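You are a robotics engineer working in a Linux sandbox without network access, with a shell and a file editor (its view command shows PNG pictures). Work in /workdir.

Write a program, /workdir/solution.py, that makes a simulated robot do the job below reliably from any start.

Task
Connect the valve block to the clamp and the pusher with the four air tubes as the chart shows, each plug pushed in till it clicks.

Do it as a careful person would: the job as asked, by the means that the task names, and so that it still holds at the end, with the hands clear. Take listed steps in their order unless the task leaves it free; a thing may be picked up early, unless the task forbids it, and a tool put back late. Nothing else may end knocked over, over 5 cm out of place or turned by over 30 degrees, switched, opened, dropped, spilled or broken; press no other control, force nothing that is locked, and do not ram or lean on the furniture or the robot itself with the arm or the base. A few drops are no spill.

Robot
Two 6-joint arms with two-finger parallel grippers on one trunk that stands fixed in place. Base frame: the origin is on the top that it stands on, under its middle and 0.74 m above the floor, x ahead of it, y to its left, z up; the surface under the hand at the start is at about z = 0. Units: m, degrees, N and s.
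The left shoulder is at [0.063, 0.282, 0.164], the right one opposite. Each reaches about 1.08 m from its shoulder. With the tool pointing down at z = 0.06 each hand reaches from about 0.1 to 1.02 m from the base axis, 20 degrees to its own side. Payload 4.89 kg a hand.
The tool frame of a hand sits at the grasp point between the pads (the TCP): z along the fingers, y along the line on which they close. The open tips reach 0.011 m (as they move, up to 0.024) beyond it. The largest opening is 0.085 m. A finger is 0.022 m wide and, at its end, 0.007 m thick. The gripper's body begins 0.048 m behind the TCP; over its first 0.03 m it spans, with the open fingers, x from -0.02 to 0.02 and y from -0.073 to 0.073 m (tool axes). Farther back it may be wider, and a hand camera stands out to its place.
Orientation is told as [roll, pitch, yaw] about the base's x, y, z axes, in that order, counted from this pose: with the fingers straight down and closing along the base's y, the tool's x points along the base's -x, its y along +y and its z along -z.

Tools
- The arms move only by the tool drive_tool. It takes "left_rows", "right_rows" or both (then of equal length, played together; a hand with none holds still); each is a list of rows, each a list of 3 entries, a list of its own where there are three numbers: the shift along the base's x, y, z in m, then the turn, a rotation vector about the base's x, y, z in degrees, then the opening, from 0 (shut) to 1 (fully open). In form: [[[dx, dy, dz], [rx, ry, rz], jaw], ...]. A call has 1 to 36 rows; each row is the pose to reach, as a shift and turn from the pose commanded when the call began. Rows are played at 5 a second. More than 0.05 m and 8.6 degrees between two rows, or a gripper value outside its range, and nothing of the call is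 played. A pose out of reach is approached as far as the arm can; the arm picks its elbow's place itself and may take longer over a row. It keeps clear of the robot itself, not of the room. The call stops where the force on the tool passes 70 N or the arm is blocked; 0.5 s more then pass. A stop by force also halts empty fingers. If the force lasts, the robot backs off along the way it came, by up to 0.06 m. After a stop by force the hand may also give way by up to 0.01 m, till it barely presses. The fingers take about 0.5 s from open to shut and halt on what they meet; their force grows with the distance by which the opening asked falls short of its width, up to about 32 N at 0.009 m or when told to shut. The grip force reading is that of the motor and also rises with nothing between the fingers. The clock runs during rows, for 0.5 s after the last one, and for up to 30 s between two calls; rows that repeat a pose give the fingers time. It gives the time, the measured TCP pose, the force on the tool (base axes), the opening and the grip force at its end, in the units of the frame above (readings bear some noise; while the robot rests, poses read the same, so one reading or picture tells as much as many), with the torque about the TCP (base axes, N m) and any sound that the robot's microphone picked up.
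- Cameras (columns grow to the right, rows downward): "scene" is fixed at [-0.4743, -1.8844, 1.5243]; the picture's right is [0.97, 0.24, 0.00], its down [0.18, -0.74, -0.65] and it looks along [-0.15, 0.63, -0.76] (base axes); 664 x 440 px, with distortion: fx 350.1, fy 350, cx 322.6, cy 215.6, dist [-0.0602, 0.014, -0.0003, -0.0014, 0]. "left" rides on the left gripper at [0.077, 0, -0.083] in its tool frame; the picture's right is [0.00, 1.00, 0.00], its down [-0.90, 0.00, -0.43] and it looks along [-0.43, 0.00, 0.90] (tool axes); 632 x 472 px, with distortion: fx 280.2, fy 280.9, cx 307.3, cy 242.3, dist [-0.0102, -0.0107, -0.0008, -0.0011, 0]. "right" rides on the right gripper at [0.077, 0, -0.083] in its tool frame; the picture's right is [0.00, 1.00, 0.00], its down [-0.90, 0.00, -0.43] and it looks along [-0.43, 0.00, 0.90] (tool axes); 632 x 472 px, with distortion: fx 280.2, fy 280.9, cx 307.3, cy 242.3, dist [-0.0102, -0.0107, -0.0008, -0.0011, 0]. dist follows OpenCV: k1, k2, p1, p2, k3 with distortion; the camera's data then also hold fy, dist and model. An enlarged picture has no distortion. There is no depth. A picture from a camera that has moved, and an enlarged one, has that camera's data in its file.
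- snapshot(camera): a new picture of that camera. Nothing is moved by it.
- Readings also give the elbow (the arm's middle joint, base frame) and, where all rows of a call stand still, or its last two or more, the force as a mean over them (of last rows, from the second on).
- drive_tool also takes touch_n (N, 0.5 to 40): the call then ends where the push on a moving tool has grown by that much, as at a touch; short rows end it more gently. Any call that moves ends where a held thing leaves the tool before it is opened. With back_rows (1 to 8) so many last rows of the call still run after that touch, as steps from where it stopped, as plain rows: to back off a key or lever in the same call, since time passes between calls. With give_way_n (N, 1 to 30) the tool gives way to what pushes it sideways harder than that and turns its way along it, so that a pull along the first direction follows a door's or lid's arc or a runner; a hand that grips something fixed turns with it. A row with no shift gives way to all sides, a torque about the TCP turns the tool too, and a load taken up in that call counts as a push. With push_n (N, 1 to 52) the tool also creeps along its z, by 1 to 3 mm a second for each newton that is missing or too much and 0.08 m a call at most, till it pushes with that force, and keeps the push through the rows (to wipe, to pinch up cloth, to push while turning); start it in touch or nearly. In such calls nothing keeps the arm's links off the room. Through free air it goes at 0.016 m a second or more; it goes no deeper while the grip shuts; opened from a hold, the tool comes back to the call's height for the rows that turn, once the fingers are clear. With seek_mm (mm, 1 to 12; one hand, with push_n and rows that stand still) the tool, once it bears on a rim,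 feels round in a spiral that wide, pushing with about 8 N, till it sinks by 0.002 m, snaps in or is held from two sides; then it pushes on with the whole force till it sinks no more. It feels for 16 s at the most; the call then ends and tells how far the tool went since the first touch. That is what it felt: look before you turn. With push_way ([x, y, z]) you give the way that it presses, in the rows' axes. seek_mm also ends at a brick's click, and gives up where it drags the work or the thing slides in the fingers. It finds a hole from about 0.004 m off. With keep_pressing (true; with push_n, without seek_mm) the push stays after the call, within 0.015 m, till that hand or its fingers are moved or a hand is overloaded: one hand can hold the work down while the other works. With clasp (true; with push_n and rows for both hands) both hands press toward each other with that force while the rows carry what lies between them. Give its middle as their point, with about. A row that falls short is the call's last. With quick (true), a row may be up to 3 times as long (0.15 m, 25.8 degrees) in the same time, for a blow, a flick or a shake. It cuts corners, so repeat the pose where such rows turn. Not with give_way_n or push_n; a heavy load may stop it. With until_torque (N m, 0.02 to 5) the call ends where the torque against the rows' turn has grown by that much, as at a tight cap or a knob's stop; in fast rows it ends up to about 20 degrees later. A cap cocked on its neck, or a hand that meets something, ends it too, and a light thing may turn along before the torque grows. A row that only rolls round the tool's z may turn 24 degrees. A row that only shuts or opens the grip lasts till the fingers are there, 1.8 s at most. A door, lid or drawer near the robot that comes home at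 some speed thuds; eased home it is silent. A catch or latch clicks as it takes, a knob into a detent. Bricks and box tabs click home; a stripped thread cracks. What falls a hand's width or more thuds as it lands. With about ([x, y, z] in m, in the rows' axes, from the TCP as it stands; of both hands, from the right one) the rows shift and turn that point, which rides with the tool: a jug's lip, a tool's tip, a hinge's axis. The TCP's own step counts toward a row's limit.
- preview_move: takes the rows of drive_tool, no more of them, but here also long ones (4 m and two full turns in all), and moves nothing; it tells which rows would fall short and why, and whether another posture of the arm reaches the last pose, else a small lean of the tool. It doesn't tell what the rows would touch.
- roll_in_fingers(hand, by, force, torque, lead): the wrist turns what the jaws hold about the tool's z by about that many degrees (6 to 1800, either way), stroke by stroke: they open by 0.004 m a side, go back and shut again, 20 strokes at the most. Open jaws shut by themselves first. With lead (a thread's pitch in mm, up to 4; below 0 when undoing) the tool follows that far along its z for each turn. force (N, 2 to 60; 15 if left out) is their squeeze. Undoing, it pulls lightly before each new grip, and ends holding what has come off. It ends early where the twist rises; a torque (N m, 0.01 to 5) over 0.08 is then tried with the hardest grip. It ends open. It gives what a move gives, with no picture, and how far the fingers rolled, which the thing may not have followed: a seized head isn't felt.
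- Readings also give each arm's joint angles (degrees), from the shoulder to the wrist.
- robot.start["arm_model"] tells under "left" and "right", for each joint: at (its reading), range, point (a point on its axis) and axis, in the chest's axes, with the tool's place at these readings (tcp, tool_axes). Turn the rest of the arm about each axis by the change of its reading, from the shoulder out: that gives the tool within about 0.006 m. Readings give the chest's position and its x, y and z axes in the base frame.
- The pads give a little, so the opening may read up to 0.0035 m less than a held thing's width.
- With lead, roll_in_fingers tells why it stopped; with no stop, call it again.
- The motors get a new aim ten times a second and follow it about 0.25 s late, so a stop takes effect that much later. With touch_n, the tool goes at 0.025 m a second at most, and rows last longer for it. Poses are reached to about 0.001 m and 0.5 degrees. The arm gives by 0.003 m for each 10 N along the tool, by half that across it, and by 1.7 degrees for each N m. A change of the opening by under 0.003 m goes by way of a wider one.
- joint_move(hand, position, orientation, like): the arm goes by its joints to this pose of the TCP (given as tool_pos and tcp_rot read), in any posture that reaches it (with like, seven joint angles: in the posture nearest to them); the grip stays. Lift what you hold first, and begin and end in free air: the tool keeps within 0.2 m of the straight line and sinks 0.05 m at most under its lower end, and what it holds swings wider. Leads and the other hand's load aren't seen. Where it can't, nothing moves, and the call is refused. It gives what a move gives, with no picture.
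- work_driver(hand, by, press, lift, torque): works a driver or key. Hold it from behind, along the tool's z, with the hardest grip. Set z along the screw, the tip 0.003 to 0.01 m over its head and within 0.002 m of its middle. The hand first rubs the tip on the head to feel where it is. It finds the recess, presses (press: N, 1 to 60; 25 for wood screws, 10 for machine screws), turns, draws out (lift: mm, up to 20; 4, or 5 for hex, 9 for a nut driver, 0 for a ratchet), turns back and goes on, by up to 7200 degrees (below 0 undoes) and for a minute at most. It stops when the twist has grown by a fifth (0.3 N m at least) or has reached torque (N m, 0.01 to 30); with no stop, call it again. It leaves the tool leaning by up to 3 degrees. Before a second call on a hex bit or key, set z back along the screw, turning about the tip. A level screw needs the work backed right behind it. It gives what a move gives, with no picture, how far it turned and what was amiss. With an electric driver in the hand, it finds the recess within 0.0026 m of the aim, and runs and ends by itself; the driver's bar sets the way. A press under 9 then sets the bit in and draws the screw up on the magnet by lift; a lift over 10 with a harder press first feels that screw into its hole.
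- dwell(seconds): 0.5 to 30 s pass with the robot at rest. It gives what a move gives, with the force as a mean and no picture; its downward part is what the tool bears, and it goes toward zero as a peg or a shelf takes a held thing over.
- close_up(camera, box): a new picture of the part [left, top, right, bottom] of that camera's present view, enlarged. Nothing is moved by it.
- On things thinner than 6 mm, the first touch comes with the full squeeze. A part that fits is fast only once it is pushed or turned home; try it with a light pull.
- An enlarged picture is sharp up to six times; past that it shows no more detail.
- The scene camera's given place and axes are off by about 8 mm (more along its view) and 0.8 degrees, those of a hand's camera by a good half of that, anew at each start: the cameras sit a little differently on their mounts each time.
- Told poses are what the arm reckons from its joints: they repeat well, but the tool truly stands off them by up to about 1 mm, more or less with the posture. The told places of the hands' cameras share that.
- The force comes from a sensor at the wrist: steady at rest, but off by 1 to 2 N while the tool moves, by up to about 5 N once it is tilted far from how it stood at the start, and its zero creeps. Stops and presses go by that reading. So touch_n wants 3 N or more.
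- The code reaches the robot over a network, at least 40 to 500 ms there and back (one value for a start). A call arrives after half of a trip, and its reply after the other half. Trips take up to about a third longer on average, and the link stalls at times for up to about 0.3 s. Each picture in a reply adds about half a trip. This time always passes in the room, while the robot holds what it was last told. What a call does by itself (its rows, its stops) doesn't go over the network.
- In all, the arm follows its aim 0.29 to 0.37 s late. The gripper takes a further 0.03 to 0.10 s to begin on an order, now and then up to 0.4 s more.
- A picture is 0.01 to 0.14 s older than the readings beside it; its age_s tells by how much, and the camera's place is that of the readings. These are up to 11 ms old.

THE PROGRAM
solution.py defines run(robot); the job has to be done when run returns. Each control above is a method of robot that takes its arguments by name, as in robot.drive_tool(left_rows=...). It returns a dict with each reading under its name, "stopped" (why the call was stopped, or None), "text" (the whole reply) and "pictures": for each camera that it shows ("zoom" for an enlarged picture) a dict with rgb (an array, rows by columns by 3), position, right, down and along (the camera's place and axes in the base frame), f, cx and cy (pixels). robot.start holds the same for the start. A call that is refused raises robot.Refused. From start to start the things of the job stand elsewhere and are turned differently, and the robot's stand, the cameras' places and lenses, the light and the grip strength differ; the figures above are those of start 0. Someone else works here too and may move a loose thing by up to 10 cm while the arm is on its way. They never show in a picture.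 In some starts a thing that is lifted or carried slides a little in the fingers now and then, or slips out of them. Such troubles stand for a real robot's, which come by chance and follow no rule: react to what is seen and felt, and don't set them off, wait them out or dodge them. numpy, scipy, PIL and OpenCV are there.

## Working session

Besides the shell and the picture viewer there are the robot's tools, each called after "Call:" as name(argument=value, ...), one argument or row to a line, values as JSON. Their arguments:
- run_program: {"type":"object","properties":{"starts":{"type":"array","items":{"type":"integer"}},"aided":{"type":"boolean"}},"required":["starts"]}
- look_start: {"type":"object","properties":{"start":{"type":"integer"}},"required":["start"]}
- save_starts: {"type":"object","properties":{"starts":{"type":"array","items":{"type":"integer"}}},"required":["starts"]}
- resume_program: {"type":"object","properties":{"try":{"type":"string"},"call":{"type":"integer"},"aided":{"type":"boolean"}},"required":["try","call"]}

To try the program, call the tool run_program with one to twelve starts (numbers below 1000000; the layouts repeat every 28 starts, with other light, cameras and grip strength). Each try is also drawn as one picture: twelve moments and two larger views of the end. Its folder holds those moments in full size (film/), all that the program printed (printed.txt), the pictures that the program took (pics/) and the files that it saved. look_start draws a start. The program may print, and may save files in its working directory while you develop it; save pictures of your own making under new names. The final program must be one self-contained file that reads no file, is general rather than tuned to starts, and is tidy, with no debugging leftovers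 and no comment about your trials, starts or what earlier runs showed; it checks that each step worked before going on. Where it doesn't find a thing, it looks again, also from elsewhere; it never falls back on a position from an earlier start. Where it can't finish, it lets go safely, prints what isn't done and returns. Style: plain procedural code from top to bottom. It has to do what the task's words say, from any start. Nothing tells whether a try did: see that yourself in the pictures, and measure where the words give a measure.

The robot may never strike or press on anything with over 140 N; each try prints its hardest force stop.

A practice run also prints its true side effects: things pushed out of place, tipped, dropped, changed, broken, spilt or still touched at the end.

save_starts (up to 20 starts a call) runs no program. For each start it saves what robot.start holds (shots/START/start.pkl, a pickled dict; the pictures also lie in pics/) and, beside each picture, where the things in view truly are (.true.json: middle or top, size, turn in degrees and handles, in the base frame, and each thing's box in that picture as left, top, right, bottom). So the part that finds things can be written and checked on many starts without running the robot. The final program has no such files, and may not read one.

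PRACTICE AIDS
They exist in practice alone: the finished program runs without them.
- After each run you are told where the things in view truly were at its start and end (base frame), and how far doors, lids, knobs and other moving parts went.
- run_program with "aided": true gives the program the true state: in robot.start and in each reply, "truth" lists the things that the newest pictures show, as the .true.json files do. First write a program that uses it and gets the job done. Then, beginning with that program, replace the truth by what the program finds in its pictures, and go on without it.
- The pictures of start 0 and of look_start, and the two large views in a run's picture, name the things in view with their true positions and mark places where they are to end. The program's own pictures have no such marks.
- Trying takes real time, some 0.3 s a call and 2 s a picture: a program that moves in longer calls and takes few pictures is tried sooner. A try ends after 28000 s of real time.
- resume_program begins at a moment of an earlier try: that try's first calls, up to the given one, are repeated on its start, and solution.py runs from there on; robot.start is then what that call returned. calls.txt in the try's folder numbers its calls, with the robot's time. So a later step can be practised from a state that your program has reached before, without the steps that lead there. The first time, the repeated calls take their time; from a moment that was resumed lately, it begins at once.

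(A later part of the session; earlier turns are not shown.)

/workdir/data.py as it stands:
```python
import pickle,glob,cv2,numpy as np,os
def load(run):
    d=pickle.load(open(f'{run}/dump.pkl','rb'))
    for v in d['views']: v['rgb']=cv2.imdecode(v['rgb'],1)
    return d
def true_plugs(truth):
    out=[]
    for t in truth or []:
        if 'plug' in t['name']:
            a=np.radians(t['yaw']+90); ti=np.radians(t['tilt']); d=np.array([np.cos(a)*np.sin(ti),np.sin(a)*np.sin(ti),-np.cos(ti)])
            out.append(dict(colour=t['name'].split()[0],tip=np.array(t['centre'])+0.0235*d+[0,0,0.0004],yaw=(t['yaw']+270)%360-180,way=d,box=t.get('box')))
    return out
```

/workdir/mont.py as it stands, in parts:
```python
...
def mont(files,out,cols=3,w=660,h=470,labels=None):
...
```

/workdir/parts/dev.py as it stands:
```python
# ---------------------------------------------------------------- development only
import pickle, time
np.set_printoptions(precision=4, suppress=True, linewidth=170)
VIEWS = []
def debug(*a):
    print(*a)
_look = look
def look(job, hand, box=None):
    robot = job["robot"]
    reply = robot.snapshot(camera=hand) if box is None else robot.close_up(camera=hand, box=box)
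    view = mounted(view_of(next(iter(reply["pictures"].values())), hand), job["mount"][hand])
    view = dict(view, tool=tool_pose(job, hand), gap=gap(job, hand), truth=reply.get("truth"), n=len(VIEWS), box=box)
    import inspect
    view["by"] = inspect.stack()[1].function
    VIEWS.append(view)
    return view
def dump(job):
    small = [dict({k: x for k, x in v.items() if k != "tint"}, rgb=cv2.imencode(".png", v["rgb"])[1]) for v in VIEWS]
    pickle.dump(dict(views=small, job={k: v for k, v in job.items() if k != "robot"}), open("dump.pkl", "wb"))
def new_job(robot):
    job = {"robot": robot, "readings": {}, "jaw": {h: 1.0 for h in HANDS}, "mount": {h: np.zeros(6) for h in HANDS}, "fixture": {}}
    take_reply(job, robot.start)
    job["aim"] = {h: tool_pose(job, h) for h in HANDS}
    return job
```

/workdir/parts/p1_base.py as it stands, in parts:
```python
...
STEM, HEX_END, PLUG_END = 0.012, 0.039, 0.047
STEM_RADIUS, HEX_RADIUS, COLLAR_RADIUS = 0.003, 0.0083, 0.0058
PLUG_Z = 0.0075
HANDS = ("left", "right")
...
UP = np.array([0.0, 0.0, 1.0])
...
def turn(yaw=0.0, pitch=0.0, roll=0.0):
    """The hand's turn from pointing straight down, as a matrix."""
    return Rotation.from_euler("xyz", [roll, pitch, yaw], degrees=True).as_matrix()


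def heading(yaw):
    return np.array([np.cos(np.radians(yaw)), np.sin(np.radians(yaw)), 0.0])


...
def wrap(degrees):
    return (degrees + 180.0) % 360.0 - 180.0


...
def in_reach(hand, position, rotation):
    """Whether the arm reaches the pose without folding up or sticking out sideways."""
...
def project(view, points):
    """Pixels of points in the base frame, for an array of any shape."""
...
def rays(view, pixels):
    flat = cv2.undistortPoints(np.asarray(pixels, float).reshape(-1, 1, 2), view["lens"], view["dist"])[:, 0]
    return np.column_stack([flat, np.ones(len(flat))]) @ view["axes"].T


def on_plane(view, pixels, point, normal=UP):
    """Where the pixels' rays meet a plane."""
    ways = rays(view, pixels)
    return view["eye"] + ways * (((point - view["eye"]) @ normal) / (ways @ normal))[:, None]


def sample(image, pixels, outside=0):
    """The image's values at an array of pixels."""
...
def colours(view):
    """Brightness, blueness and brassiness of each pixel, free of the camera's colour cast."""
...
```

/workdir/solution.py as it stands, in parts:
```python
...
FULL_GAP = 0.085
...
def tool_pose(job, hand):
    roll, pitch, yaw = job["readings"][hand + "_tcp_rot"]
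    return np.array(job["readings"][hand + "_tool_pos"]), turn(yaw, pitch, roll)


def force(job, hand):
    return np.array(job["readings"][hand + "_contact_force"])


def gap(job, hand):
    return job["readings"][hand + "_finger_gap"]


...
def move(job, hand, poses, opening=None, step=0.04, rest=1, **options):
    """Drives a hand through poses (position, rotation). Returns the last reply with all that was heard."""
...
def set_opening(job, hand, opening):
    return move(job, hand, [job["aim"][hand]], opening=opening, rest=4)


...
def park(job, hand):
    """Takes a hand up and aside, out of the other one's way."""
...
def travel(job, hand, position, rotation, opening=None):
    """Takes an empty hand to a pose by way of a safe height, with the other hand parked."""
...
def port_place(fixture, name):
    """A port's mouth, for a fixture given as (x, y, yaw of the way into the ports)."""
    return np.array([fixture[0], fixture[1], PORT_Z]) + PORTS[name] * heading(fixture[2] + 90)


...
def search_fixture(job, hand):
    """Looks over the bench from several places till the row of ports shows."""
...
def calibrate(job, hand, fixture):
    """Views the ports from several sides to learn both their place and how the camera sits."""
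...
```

View /workdir/tmp/m1.png

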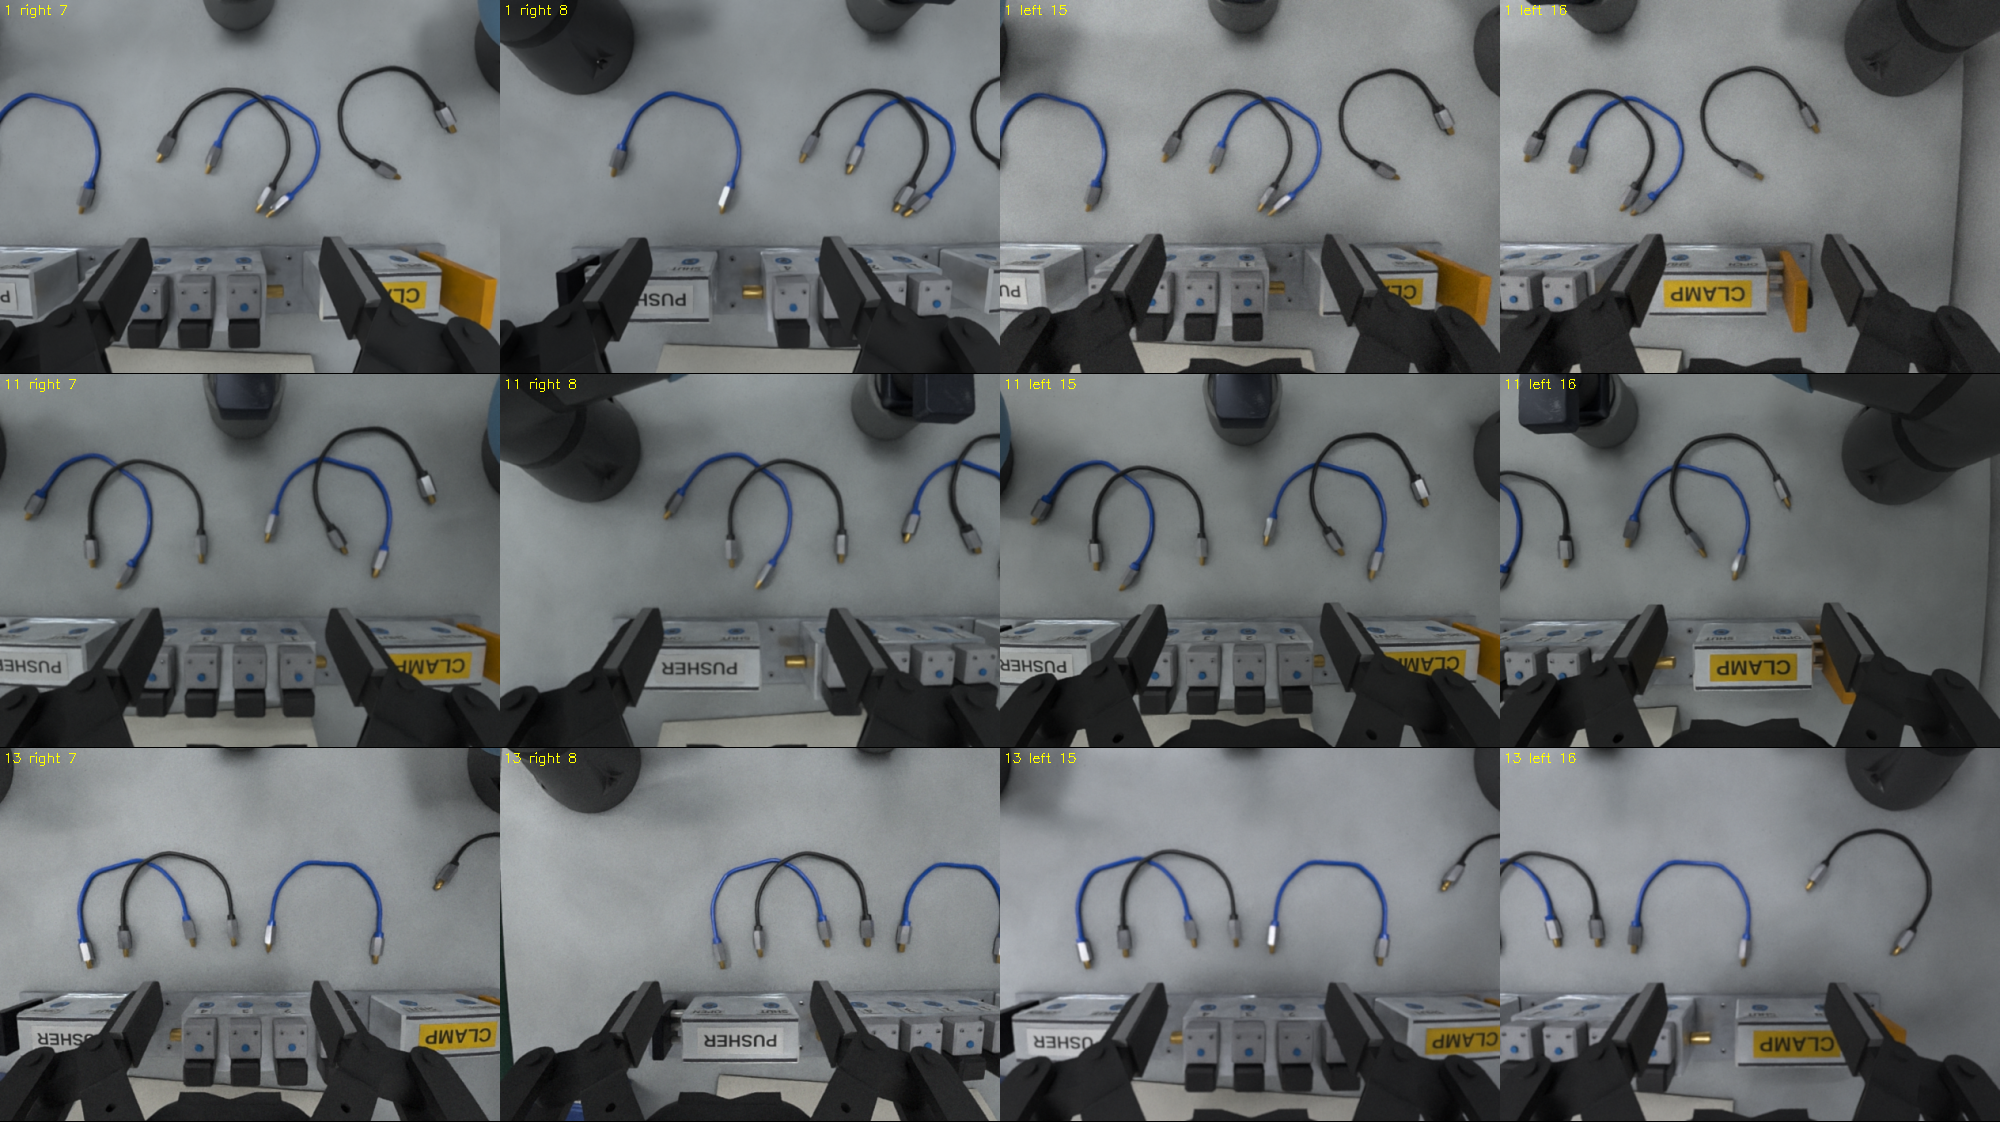

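```bash
cd /workdir && cat > parts/p3_plugs.py <<'E'
# ---------------------------------------------------------------- the plugs

def materials(view):
    """How surely each pixel shows brass, blue or black, from 0 to 1."""
    if "materials" not in view:
        tint = colours(view)
        size = int(0.024 * view["lens"][0, 0] / view["eye"][2]) | 1
        ground = cv2.morphologyEx(cv2.GaussianBlur(tint["light"], (0, 0), 1.5), cv2.MORPH_CLOSE,
                                  np.ones((size, size), np.uint8))
        ground = np.minimum(ground, 1.15 * cv2.blur(ground, (2 * size, 2 * size)))
        dark = (1 - tint["light"] / np.maximum(ground, 0.05)) * (ground > 0.4)
        blue = np.clip((tint["blue"] - 0.12) / 0.28, 0, 1)
        brass = np.clip((tint["brass"] - 0.09) / 0.16, 0, 1)
        black = np.clip((dark - 0.27) / 0.25, 0, 1) * np.clip(1 - 2 * (blue + brass), 0, 1)
        view["materials"] = {"brass": brass, "blue": blue, "black": black.astype(np.float32),
                             "hidden": (ground < 0.4).astype(np.float32)}
    return view["materials"]


def plug_outline(view, ways, tip, way):
    """Soft masks of a plug's stem and of its collar with the tube's start, along unit rays."""
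    offset = view["eye"] - tip
    cosine = ways @ -way
    sine = np.sqrt(1 - cosine ** 2)
    distance = (offset @ -way * cosine - ways @ offset) / sine ** 2
    back = offset @ -way + distance * cosine
    aside = abs(np.cross(ways, way) @ offset) / sine
    blur = np.linalg.norm(offset) * (2.0 / view["lens"][0, 0]) + 0.0006

    def cylinder(first, last, radius):
        bulge = np.sqrt(np.maximum(radius ** 2 - aside ** 2, 0)) * abs(cosine)
        inside = np.minimum(radius - aside, np.minimum(back - first, last - back) * sine + bulge)
        return np.clip(0.5 + inside / blur, 0, 1)

    stem, body = cylinder(0, STEM, STEM_RADIUS), cylinder(STEM, HEX_END, HEX_RADIUS)
    tail = np.maximum(cylinder(HEX_END, PLUG_END, COLLAR_RADIUS), cylinder(PLUG_END, PLUG_END + 0.02, TUBE_RADIUS))
    if offset @ -way > HEX_END / 2:
        return stem * (1 - body), tail
    return stem, tail * (1 - body)


def pixels_near(view, first, last, reach):
    """The pixels within a distance of a line in space, and their unit rays."""
    ends = project(view, np.array([first, last]))
    scale = view["lens"][0, 0] / ((first + last) / 2 - view["eye"]).dot(view["axes"][:, 2])
    mask = np.zeros(view["rgb"].shape[:2], np.uint8)
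    cv2.line(mask, *[tuple(int(c) for c in end) for end in ends], 1, int(2 * reach * scale) + 1)
    rows, columns = np.nonzero(mask)
    every = 1 + len(rows) // 5000
    rows, columns = rows[::every], columns[::every]
    if len(rows) < 20:
        return None
    ways = rays(view, np.column_stack([columns, rows]))
    return (rows, columns), ways / np.linalg.norm(ways, axis=1)[:, None]


def fit_plug(view, colour, tip, yaw):
    """Refines the pose of a plug that lies on the bench. Returns the plug with a score up to 1."""
    near = pixels_near(view, tip, tip - 0.045 * heading(yaw), 0.012)
    if near is None:
        return None
    brass, tail = materials(view)["brass"][near[0]], materials(view)[colour][near[0]]

    def outline(x):
        return plug_outline(view, near[1], np.array([x[0], x[1], PLUG_Z]), heading(x[2]))

    def misses(x):
        stem_mask, tail_mask = outline(x)
        return np.r_[stem_mask - brass, 0.6 * (tail_mask - tail)]

    x = least_squares(misses, [tip[0], tip[1], yaw], x_scale=[0.001, 0.001, 2], max_nfev=15).x
    stem_mask, tail_mask = outline(x)
    stem_seen = (stem_mask @ brass) / max(stem_mask @ stem_mask, 1)
    tail_seen = (tail_mask @ tail) / max(tail_mask @ tail_mask, 1)
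    tip = np.array([x[0], x[1], PLUG_Z])
    body = project(view, tip - np.linspace(0.02, 0.03, 5)[None, :, None] * heading(x[2]))
    stain = max(sample(materials(view)[name], body).mean() for name in ("brass", "blue"))
    return {"colour": colour, "tip": tip, "yaw": wrap(x[2]),
            "score": min(stem_seen, 1) ** 0.5 * min(tail_seen, 1) * (1 - stain)}


def plug_point(plug, back):
    return plug["tip"] - back * heading(plug["yaw"])


def on_fixture(fixture, points):
    """Whether points of the bench lie on or behind the fixture."""
    offset = np.asarray(points) - [fixture[0], fixture[1], 0]
    return (offset @ heading(fixture[2]) > 0.002) & (abs(offset @ heading(fixture[2] + 90)) < 0.42)


def find_plugs(view, fixture):
    """The plugs that lie loose on the bench in a view."""
    maps = materials(view)
    _, _, stats, middles = cv2.connectedComponentsWithStats((maps["brass"] > 0.5).astype(np.uint8))
    candidates = []
    for area, middle in zip(stats[1:, 4], middles[1:]):
        spot = on_plane(view, middle, PLUG_Z * UP)[0]
        distance = np.linalg.norm(spot - view["eye"])
        area = area * (distance / view["lens"][0, 0]) ** 2
        if on_fixture(fixture, spot) or distance > 0.6 or not 8e-6 < area < 4e-4 or rays(view, middle)[0, 2] > -0.2:
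            continue
        yaws = np.arange(0, 360, 5.0)
        ways = np.array([heading(yaw) for yaw in yaws])
        slant = np.clip(ways @ (spot - view["eye"]) / view["eye"][2], 0, 1.5)
        tips = spot + ways * (0.006 - 0.0057 * slant)[:, None]
        line = project(view, tips[:, None] - np.array([.02, .025, .03, .041, .044, .047, .051, .055])[:, None] * ways[:, None])
        for colour in ("blue", "black"):
            seen = sample(maps[colour], line)
            score = seen[:, 3:].mean(axis=1) - 0.7 * seen[:, :3].mean(axis=1)
            score = ndimage.gaussian_filter1d(score, 0.7, mode="wrap")
            for k in np.nonzero((score > 0.3) & (score == ndimage.maximum_filter1d(score, 5, mode="wrap")))[0]:
                candidates.append(fit_plug(view, colour, tips[k], yaws[k]))
    plugs = []
    for plug in sorted(filter(None, candidates), key=lambda plug: -plug["score"]):
        rivals = [np.linalg.norm(plug_point(plug, back) - plug_point(kept, back))
                  for kept in plugs for back in (0.005, 0.025, 0.043)]
        if plug["score"] > 0.45 and min(rivals, default=1) > 0.0055:
            plugs.append(plug)
    return plugs


E
sed -i 's/^STEM_RADIUS, HEX_RADIUS, COLLAR_RADIUS = 0.003, 0.0083, 0.0058/STEM_RADIUS, HEX_RADIUS, COLLAR_RADIUS, TUBE_RADIUS = 0.003, 0.0083, 0.0058, 0.003/' parts/p1_base.py
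cat > build.py <<'E'
import glob
def lib(*names):
    src=''.join(open(f).read() for f in sorted(glob.glob('/workdir/parts/p[0-9]_*.py')))
    g={'debug':lambda *a:None}
    exec(compile(src,'lib','exec'),g)
    return g
E
cat > tmp/e1.py <<'E'
import sys,time; sys.path.insert(0,'.')
from data import *; from mont import mont; from build import lib
globals().update(lib())
np.set_printoptions(precision=2,suppress=True,linewidth=170)
E=[];T=0;N=0
for s in (1,11,12,13,14,15,16,17,18,19):
    d=load(f'runs/011_start{s}')
    tp={}
    for v in d['views']:
        for p in true_plugs(v['truth']): tp[tuple(np.round(p['tip'][:2],2))]=p
    for v in d['views']:
        if v['by']!='run': continue
        fx=d['job']['fixture'][v['hand']]
        t=time.time(); P=find_plugs(v,fx); T+=time.time()-t; N+=1
        tr=true_plugs(v['truth'])
        used=set()
        for p in P:
            ds=[np.linalg.norm(p['tip'][:2]-q['tip'][:2])+0.05*(p['colour']!=q['colour'])+abs(wrap(p['yaw']-q['yaw']))*0.0003 for q in tr]
            k=int(np.argmin(ds))
            if ds[k]>0.015: print(s,v['n'],'FALSE',p); continue
            used.add(k); q=tr[k]; e=(p['tip']-q['tip'])*1000
            E.append([e@heading(q['yaw']),e@heading(q['yaw']+90),wrap(p['yaw']-q['yaw']),p['score']])
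        for k,q in enumerate(tr):
            px=project(v,np.array([q['tip'],q['tip']-0.055*q['way']]))
            if k not in used and (px>3).all() and (px[:,0]<628).all(): print(s,v['n'],'MISS',q['colour'],q['tip']*1000,px[0])
E=np.array(E); print(len(E),E.mean(0),E.std(0),abs(E).max(0),np.sort(E[:,3])[:10],T/N)
E
python3 tmp/e1.py
```

```text
19 8 MISS blue [ 366.59 -353.52    7.4 ] [175.77 317.81]
257 [-0.82  0.03 -0.12  1.  ] [1.2  1.11 2.11 0.  ] [3.71 3.36 6.67 1.  ] [0.95 0.98 0.98 0.99 0.99 1.   1.   1.   1.   1.  ] 0.14764448404312133
```

```bash
cd /workdir && cat > tmp/e2.py <<'E'
import sys,time,json,glob; sys.path.insert(0,'.')
from data import *; from build import lib
globals().update(lib())
print(open(glob.glob('shots/3/pics/*scene*.true.json')[0]).read()[:600])
for s in range(28):
    tp=[]
    for f in glob.glob(f'shots/{s}/pics/*.true.json'):
        j=json.load(open(f)); j=j if isinstance(j,list) else j.get('things',j)
        for p in true_plugs(j):
            if all(np.linalg.norm(p['tip']-q['tip'])>0.003 for q in tp): tp.append(p)
    out=[]
    for p in sorted(tp,key=lambda p:-p['tip'][1]):
        g=p['tip']-0.03*heading(p['yaw']); g[2]=0.025
        r=''.join(h[0] for h in HANDS if in_reach(h,g,turn(p['yaw'])) and in_reach(h,g+[0,0,.05],turn(p['yaw'])))
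        out.append(f"{p['colour'][2]}({g[0]*100:.0f},{g[1]*100:.0f},{p['yaw']:.0f}){r if r!='lr' else ''}")
    print(s,' '.join(out))
E
python3 tmp/e2.py
```

```text
{"time_s": 0.0, "things": [{"name": "blue air tube", "centre": [0.261, 0.117, 0.003], "corners": [[0.237, 0.17, 0.003], [0.246, 0.061, 0.003], [0.328, 0.043, 0.007], [0.314, 0.202, 0.007]], "top_z": 0.007}, {"name": "blue tube plug", "centre": [0.349, 0.045, 0.007], "size": [0.017, 0.015, 0.047], "yaw": -85.0, "tilt": 90, "foot_top_z": [0.0, 0.015]}, {"name": "blue tube plug", "centre": [0.335, 0.204, 0.007], "size": [0.017, 0.015, 0.047], "yaw": -85.0, "tilt": 90, "foot_top_z": [0.0, 0.015]}, {"name": "blue tube plug", "centre": [0.244, -0.257, 0.007], "size": [0.017, 0.015, 0.047], "yaw": -5
0 a(27,30,-11)r u(26,7,24) a(32,1,-7) u(32,-7,28) a(30,-14,-3) u(29,-20,-18) u(24,-35,-18)l
1 a(16,29,31)r a(24,20,60)r u(29,6,-49) a(28,4,-32) u(22,-3,-22) a(21,-10,-28) u(27,-22,-19) u(22,-37,-19)l
2 a(34,25,21) u(29,18,-9) u(27,3,-5) a(34,1,0) a(33,-15,-1) u(29,-36,27)l
3 a(32,30,0) u(33,20,5) a(34,16,12) u(34,4,5) a(33,-1,-14) a(30,-16,-14) u(24,-26,33)l
4 u(31,19,-21) a(28,-1,1) a(28,-17,1) u(34,-22,-22) u(28,-37,-22)l
5 a(33,45,-31) u(27,24,18) u(32,9,18) a(32,1,-11) u(33,-26,15) u(37,-42,15)
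6 a(31,44,10)r a(34,28,10) u(32,21,0) u(32,5,0) a(28,-1,8) a(30,-17,8) u(34,-22,14) u(38,-38,14)
7 a(35,32,28) u(31,17,-13) a(28,6,5) u(29,1,-9) a(29,-9,7) u(30,-17,-20) u(25,-32,-20)l
8 a(32,43,-14)r a(28,28,-14) u(28,22,2) a(34,7,-12) u(28,5,-8) a(31,-8,-12) u(28,-24,9) u(31,-40,9)l
9 a(31,42,-6)r a(29,26,-6) u(33,21,-5) u(32,5,-5) a(32,-0,-8) a(30,-16,-7) u(18,-19,37)l u(28,-32,37)l
10 a(32,26,4) a(33,10,4) u(33,-0,22) a(36,-6,-12) u(36,-14,-50) a(34,-21,-5)
11 a(11,25,24)r u(21,19,-16)r a(18,13,32)r u(16,4,-16) a(19,-6,0) u(23,-17,-33) a(20,-22,2)l
12 
13 a(32,44,-36)r u(33,20,-7) u(31,4,-7) a(30,-1,5) u(30,-8,13) a(32,-17,4) u(34,-23,12)
14 a(35,2,0) a(35,-14,1)
15 u(31,20,-12) a(30,8,-1) a(30,-8,1) u(31,-20,8) u(33,-36,8)
16 a(27,47,23) a(34,32,23) u(25,14,25) a(32,5,-23) u(31,-1,25) a(27,-9,-18) u(27,-20,34) u(35,-33,34)
17 a(32,34,-3) u(32,22,-6) a(32,18,-3) u(30,6,-7) a(29,1,12) a(32,-15,12) u(29,-34,25)l
18 a(33,44,-20) a(27,29,-20)r u(33,20,-9) u(30,4,-9) a(34,1,1) u(20,-15,10) a(34,-15,1) u(23,-30,10)l
19 a(30,34,-6)r u(30,30,-2) u(30,14,-2) a(30,7,1) a(30,-9,1) u(29,-21,16) u(34,-36,16)
20 a(30,40,-13)r a(26,24,-13) u(34,22,1) u(34,6,1) a(33,0,-18) a(29,-15,-18) u(33,-23,-20) u(27,-38,-20)l
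21 a(34,30,-7) u(34,20,-28) a(33,14,-6) u(26,5,-28) a(28,-1,22) u(24,-10,1) a(34,-15,22) u(25,-25,6)l
22 u(31,18,0) u(31,2,0) a(32,-5,-17) u(30,-15,-21)
23 a(26,29,8)r u(32,22,9) a(30,14,13) u(34,6,8) a(26,-0,18) a(31,-15,18) u(25,-18,-2)
24 a(34,47,0) a(34,31,0) u(31,11,-6) a(35,7,-12) u(31,-3,1) a(31,-9,-14) u(21,-17,21) u(27,-32,21)l
25 a(26,30,0)r u(35,20,-29) a(27,14,2) a(35,9,-5) u(27,6,-28) a(33,-7,-4) u(26,-25,39)
26 a(24,31,28)r u(34,25,-18) a(32,18,35) u(29,10,-18) a(25,-1,35) a(34,-14,36) u(19,-16,30) u(27,-30,30)l
27 a(33,6,2) a(33,-10,3)
```

```bash
cd /workdir && cat > parts/t_one.py <<'E'


def top_view(job, hand, y):
    fx = job["fixture"][hand]
    travel(job, hand, [fx[0] - 0.03, y, 0.27], turn(0, 24), FULL_GAP)
    return look(job, hand)


def run(robot):
    job = new_job(robot)
    park(job, "left"); park(job, "right")
    fixture = search_fixture(job, "right")
    hand = "left"
    debug(calibrate(job, hand, fixture))
    fx = job["fixture"][hand]
    plugs = find_plugs(top_view(job, hand, 0.15), fx)
    debug(plugs)
    blue = sorted([p for p in plugs if p["colour"] == "blue" and p["tip"][1] > -0.03], key=lambda p: p["tip"][1])
    for plug, port in zip(blue, ("2", "CLAMP SHUT")):
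        plug = min(find_plugs(top_view(job, hand, 0.15), fx), key=lambda p: np.linalg.norm(p["tip"] - plug["tip"]))
        g = plug_point(plug, 0.03)
        travel(job, hand, [g[0], g[1], 0.075], turn(plug["yaw"]), 0.036)
        plug = min(find_plugs(look(job, hand), fx), key=lambda p: np.linalg.norm(p["tip"] - plug["tip"]))
        debug("hover", plug, [(q["tip"], q["yaw"]) for q in true_plugs_(VIEWS[-1]["truth"]) if np.linalg.norm(q["tip"] - plug["tip"]) < 0.02])
        g = plug_point(plug, 0.03); R = turn(plug["yaw"])
        r = move(job, hand, [([g[0], g[1], 0.05], R), ([g[0], g[1], 0.0252], R)], step=0.02, touch_n=6)
        debug(r["stopped"], tool_pose(job, hand)[0], force(job, hand))
        set_opening(job, hand, 0)
        debug("gap", gap(job, hand))
        look(job, hand, [227, 250, 387, 410])
        way = heading(fx[2]); R2 = turn(fx[2]); held = np.array([0.03, 0, -0.0167])
        at = port_place(fx, port) - R2 @ held
        r = move(job, hand, [([g[0], g[1], 0.05], R), (at - 0.03 * way + [0, 0, 0.01], R2), (at - 0.008 * way, R2)], step=0.02, rest=2)
        debug(r["stopped"], gap(job, hand), force(job, hand))
        look(job, hand, [227, 250, 387, 410])
        f0 = force(job, hand)
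        r = move(job, hand, [(at + 0.007 * way, R2)], step=0.003, touch_n=11)
        debug("in", r["stopped"], r["heard"], (tool_pose(job, hand)[0] - at) * 1000, force(job, hand) - f0)
        r = move(job, hand, [(at + 0.016 * way, R2)], step=0.002, touch_n=30, rest=2)
        debug("home", r["stopped"], r["heard"], (tool_pose(job, hand)[0] - at) * 1000, force(job, hand) - f0)
        look(job, hand, [227, 250, 387, 410])
        for d in (0.012, 0.010, 0.008):
            r = move(job, hand, [(at + d * way, R2)], step=0.002, rest=3)
            debug("pull", d, r["stopped"], r["heard"], (tool_pose(job, hand)[0] - at) * 1000, force(job, hand) - f0)
        move(job, hand, [(at + 0.0115 * way, R2)], step=0.002, rest=1)
        set_opening(job, hand, 0.03)
        debug("open", force(job, hand) - f0)
        r = move(job, hand, [(at + 0.005 * way + [0, 0, 0.04], R2), (at - 0.01 * way + [0, 0, 0.07], R2)], step=0.02)
        look(job, hand)
    top_view(job, hand, 0.15)
    travel(job, hand, [fx[0] - 0.09, 0.28, 0.12], turn(-90, -25), FULL_GAP); look(job, hand)
    debug([t for t in VIEWS[-1]["truth"] if "blue" in t["name"]])
    dump(job)
E
cat >> parts/dev.py <<'E'
def true_plugs_(truth):
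    out=[]
    for t in truth or []:
        if 'plug' in t['name']:
            a=np.radians(t['yaw']+90); ti=np.radians(t['tilt']); d=np.array([np.cos(a)*np.sin(ti),np.sin(a)*np.sin(ti),-np.cos(ti)])
            out.append(dict(colour=t['name'].split()[0],tip=np.array(t['centre'])+0.0235*d+[0,0,0.0004],yaw=(t['yaw']+270)%360-180,way=d))
    return out
E
cat parts/p[0-9]_*.py parts/dev.py parts/t_one.py > solution.py
```

```text
(no output)
```

Call:
run_program(
  starts=[13],
  aided=true,
)

```text
start 13: the program ran to its end; ended at 95 s after 67 calls; force stops 0; side effects: none; picture: runs/012_start13/film.png
truly, at the start (base frame, m): blue tube plug middle [0.318, 0.043, 0.007], turned -97.0 degrees; blue tube plug middle [0.336, 0.202, 0.007], turned -97.0 degrees; blue air tube middle [0.246, -0.171, 0.003]; blue tube plug middle [0.342, -0.231, 0.007], turned -78.0 degrees; blue tube plug middle [0.31, -0.076, 0.007], turned -77.0 degrees; black air tube middle [0.212, 0.415, 0.003]; black tube plug middle [0.324, 0.433, 0.007], turned -126.0 degrees; black tube plug middle [0.324, -0.173, 0.008], turned -86.0 degrees; black tube plug middle [0.309, -0.013, 0.007], turned -85.0 degrees; tubing chart middle [0.645, -0.033, 0.133], turned -95.0 degrees; parts bin middle [0.65, -0.45, 0.063], turned -93.0 degrees
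truly, at the end (base frame, m): blue air tube middle [0.312, 0.137, 0.042]; blue tube plug middle [0.393, 0.055, 0.05], turned -90.0 degrees; blue tube plug middle [0.393, 0.22, 0.05], turned -90.0 degrees; blue air tube middle [0.246, -0.171, 0.003]; blue tube plug middle [0.342, -0.231, 0.007], turned -78.0 degrees; blue tube plug middle [0.31, -0.076, 0.007], turned -77.0 degrees; black air tube middle [0.212, 0.415, 0.003]; black tube plug middle [0.231, 0.303, 0.007], turned -126.0 degrees; black air tube middle [0.236, -0.099, 0.006]; black tube plug middle [0.324, -0.173, 0.008], turned -86.0 degrees; black tube plug middle [0.309, -0.013, 0.007], turned -85.0 degrees; tubing chart middle [0.645, -0.033, 0.133], turned -95.0 degrees
oat32(1.0)}, {'colour': 'black', 'tip': array([ 0.3463, -0.1696,  0.0075]), 'yaw': np.float64(-0.7098314987189838), 'score': np.float32(1.0)}, {'colour': 'blue', 'tip': array([ 0.3634, -0.2248,  0.0075]), 'yaw': np.float64(9.020707285294549), 'score': np.float32(1.0)}, {'colour': 'blue', 'tip': array([0.3586, 0.2   , 0.0075]), 'yaw': np.float64(-5.997454885390198), 'score': np.float64(0.9947458936618864)}]
hover {'colour': 'blue', 'tip': array([0.3397, 0.0408, 0.0075]), 'yaw': np.float64(-6.506837428978088), 'score': np.float32(1.0)} [(array([0.3413, 0.0401, 0.0074]), -7.0)]
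None [0.31   0.0441 0.0257] [-0.1  0.3  0.5]
gap 0.0167
None 0.0167 [-0.5 -0.2  0. ]
in None  [ 5.5472 -0.8172  0.9   ] [-4.3 -2.2  2.5]
home None snap [12.4472 -0.8172  1.2   ] [-12.3  -2.5   4.8]
pull 0.012 None  [12.3472 -0.8172  1.    ] [-0.6 -2.9  1.8]
pull 0.01 None  [12.1472 -0.9172  0.8   ] [ 5.6 -0.3  1.2]
pull 0.008 None  [11.1472 -0.5172  0.7   ] [10.5 -3.3 -2.2]
open [ 0.2 -0.4  0.2]
hover {'colour': 'blue', 'tip': array([0.365 , 0.2231, 0.0075]), 'yaw': np.float64(13.34328274481669), 'score': np.float32(1.0)} [(array([0.3659, 0.2223, 0.0084]), 13.0)]
None [0.336  0.2156 0.0259] [-0.4  0.1  0.3]
gap 0.0164
None 0.0164 [-0.3 -0.2  0.2]
in None  [ 6.0837 -0.8171  0.5   ] [-3.6  0.   1.1]
home None snap [13.1837 -0.9171  0.5   ] [-11.5   0.1   3.3]
pull 0.012 None  [12.9837 -0.7171  0.3   ] [ 2.4 -3.5 -1.3]
pull 0.01 None  [12.8837 -0.8171  0.2   ] [ 8.8 -0.1 -2.9]
pull 0.008 None  [11.0837 -0.5171  0.4   ] [ 9.8 -3.1 -3. ]
open [-0.1  0.2  0. ]
[{'name': 'blue air tube', 'centre': [0.312, 0.137, 0.042], 'corners': [[0.298, 0.196, 0.04], [0.293, 0.082, 0.04], [0.372, 0.055, 0.049], [0.371, 0.22, 0.049]], 'top_z': 0.049}, {'name': 'blue tube plug', 'centre': [0.393, 0.055, 0.05], 'size': [0.017, 0.015, 0.047], 'yaw': -90.0, 'tilt': 91, 'foot_top_z': [0.042, 0.058]}, {'name': 'blue tube plug', 'centre': [0.393, 0.22, 0.05], 'size': [0.017, 0.015, 0.047], 'yaw': -90.0, 'tilt': 91, 'foot_top_z': [0.04, 0.059]}, {'name': 'blue air tube', 'centre': [0.246, -0.171, 0.003], 'corners': [[0.217, -0.122, 0.003], [0.238, -0.228, 0.003], [0.321, -0.236, 0.007], [0.289, -0.08, 0.007]], 'top_z': 0.007}, {'name': 'blue tube plug', 'centre': [0.342, -0.231, 0.007], 'size': [0.017, 0.015, 0.047], 'yaw': -78.0, 'tilt': 90, 'foot_top_z': [0.0, 0.015]}, {'name': 'blue tube plug', 'centre':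 [0.31, -0.076, 0.007], 'size': [0.017, 0.015, 0.047], 'yaw': -77.0, 'tilt': 90, 'foot_top_z': [0.0, 0.015]}]
```

```bash
cd /workdir && cat > show.py <<'E'
import sys; sys.path.insert(0,'/workdir')
from data import *; from mont import mont
run=sys.argv[1]; d=load(f'/workdir/runs/{run}')
sel=eval('np.r_['+sys.argv[2]+']') if len(sys.argv)>2 else range(len(d['views']))
cols=int(sys.argv[3]) if len(sys.argv)>3 else 4
w=2000//cols if cols>2 else 800
V=[d['views'][i] for i in sel if i<len(d['views'])]
mont([v['rgb'][:,:,::-1].copy() for v in V],'/workdir/tmp/m.png',cols,w,int(w*.75),[f"{v['n']} {v['hand']} {v['by']}" for v in V])
print(len(d['views']))
E
python3 show.py 012_start13 8:23 4
```

```text
22
```

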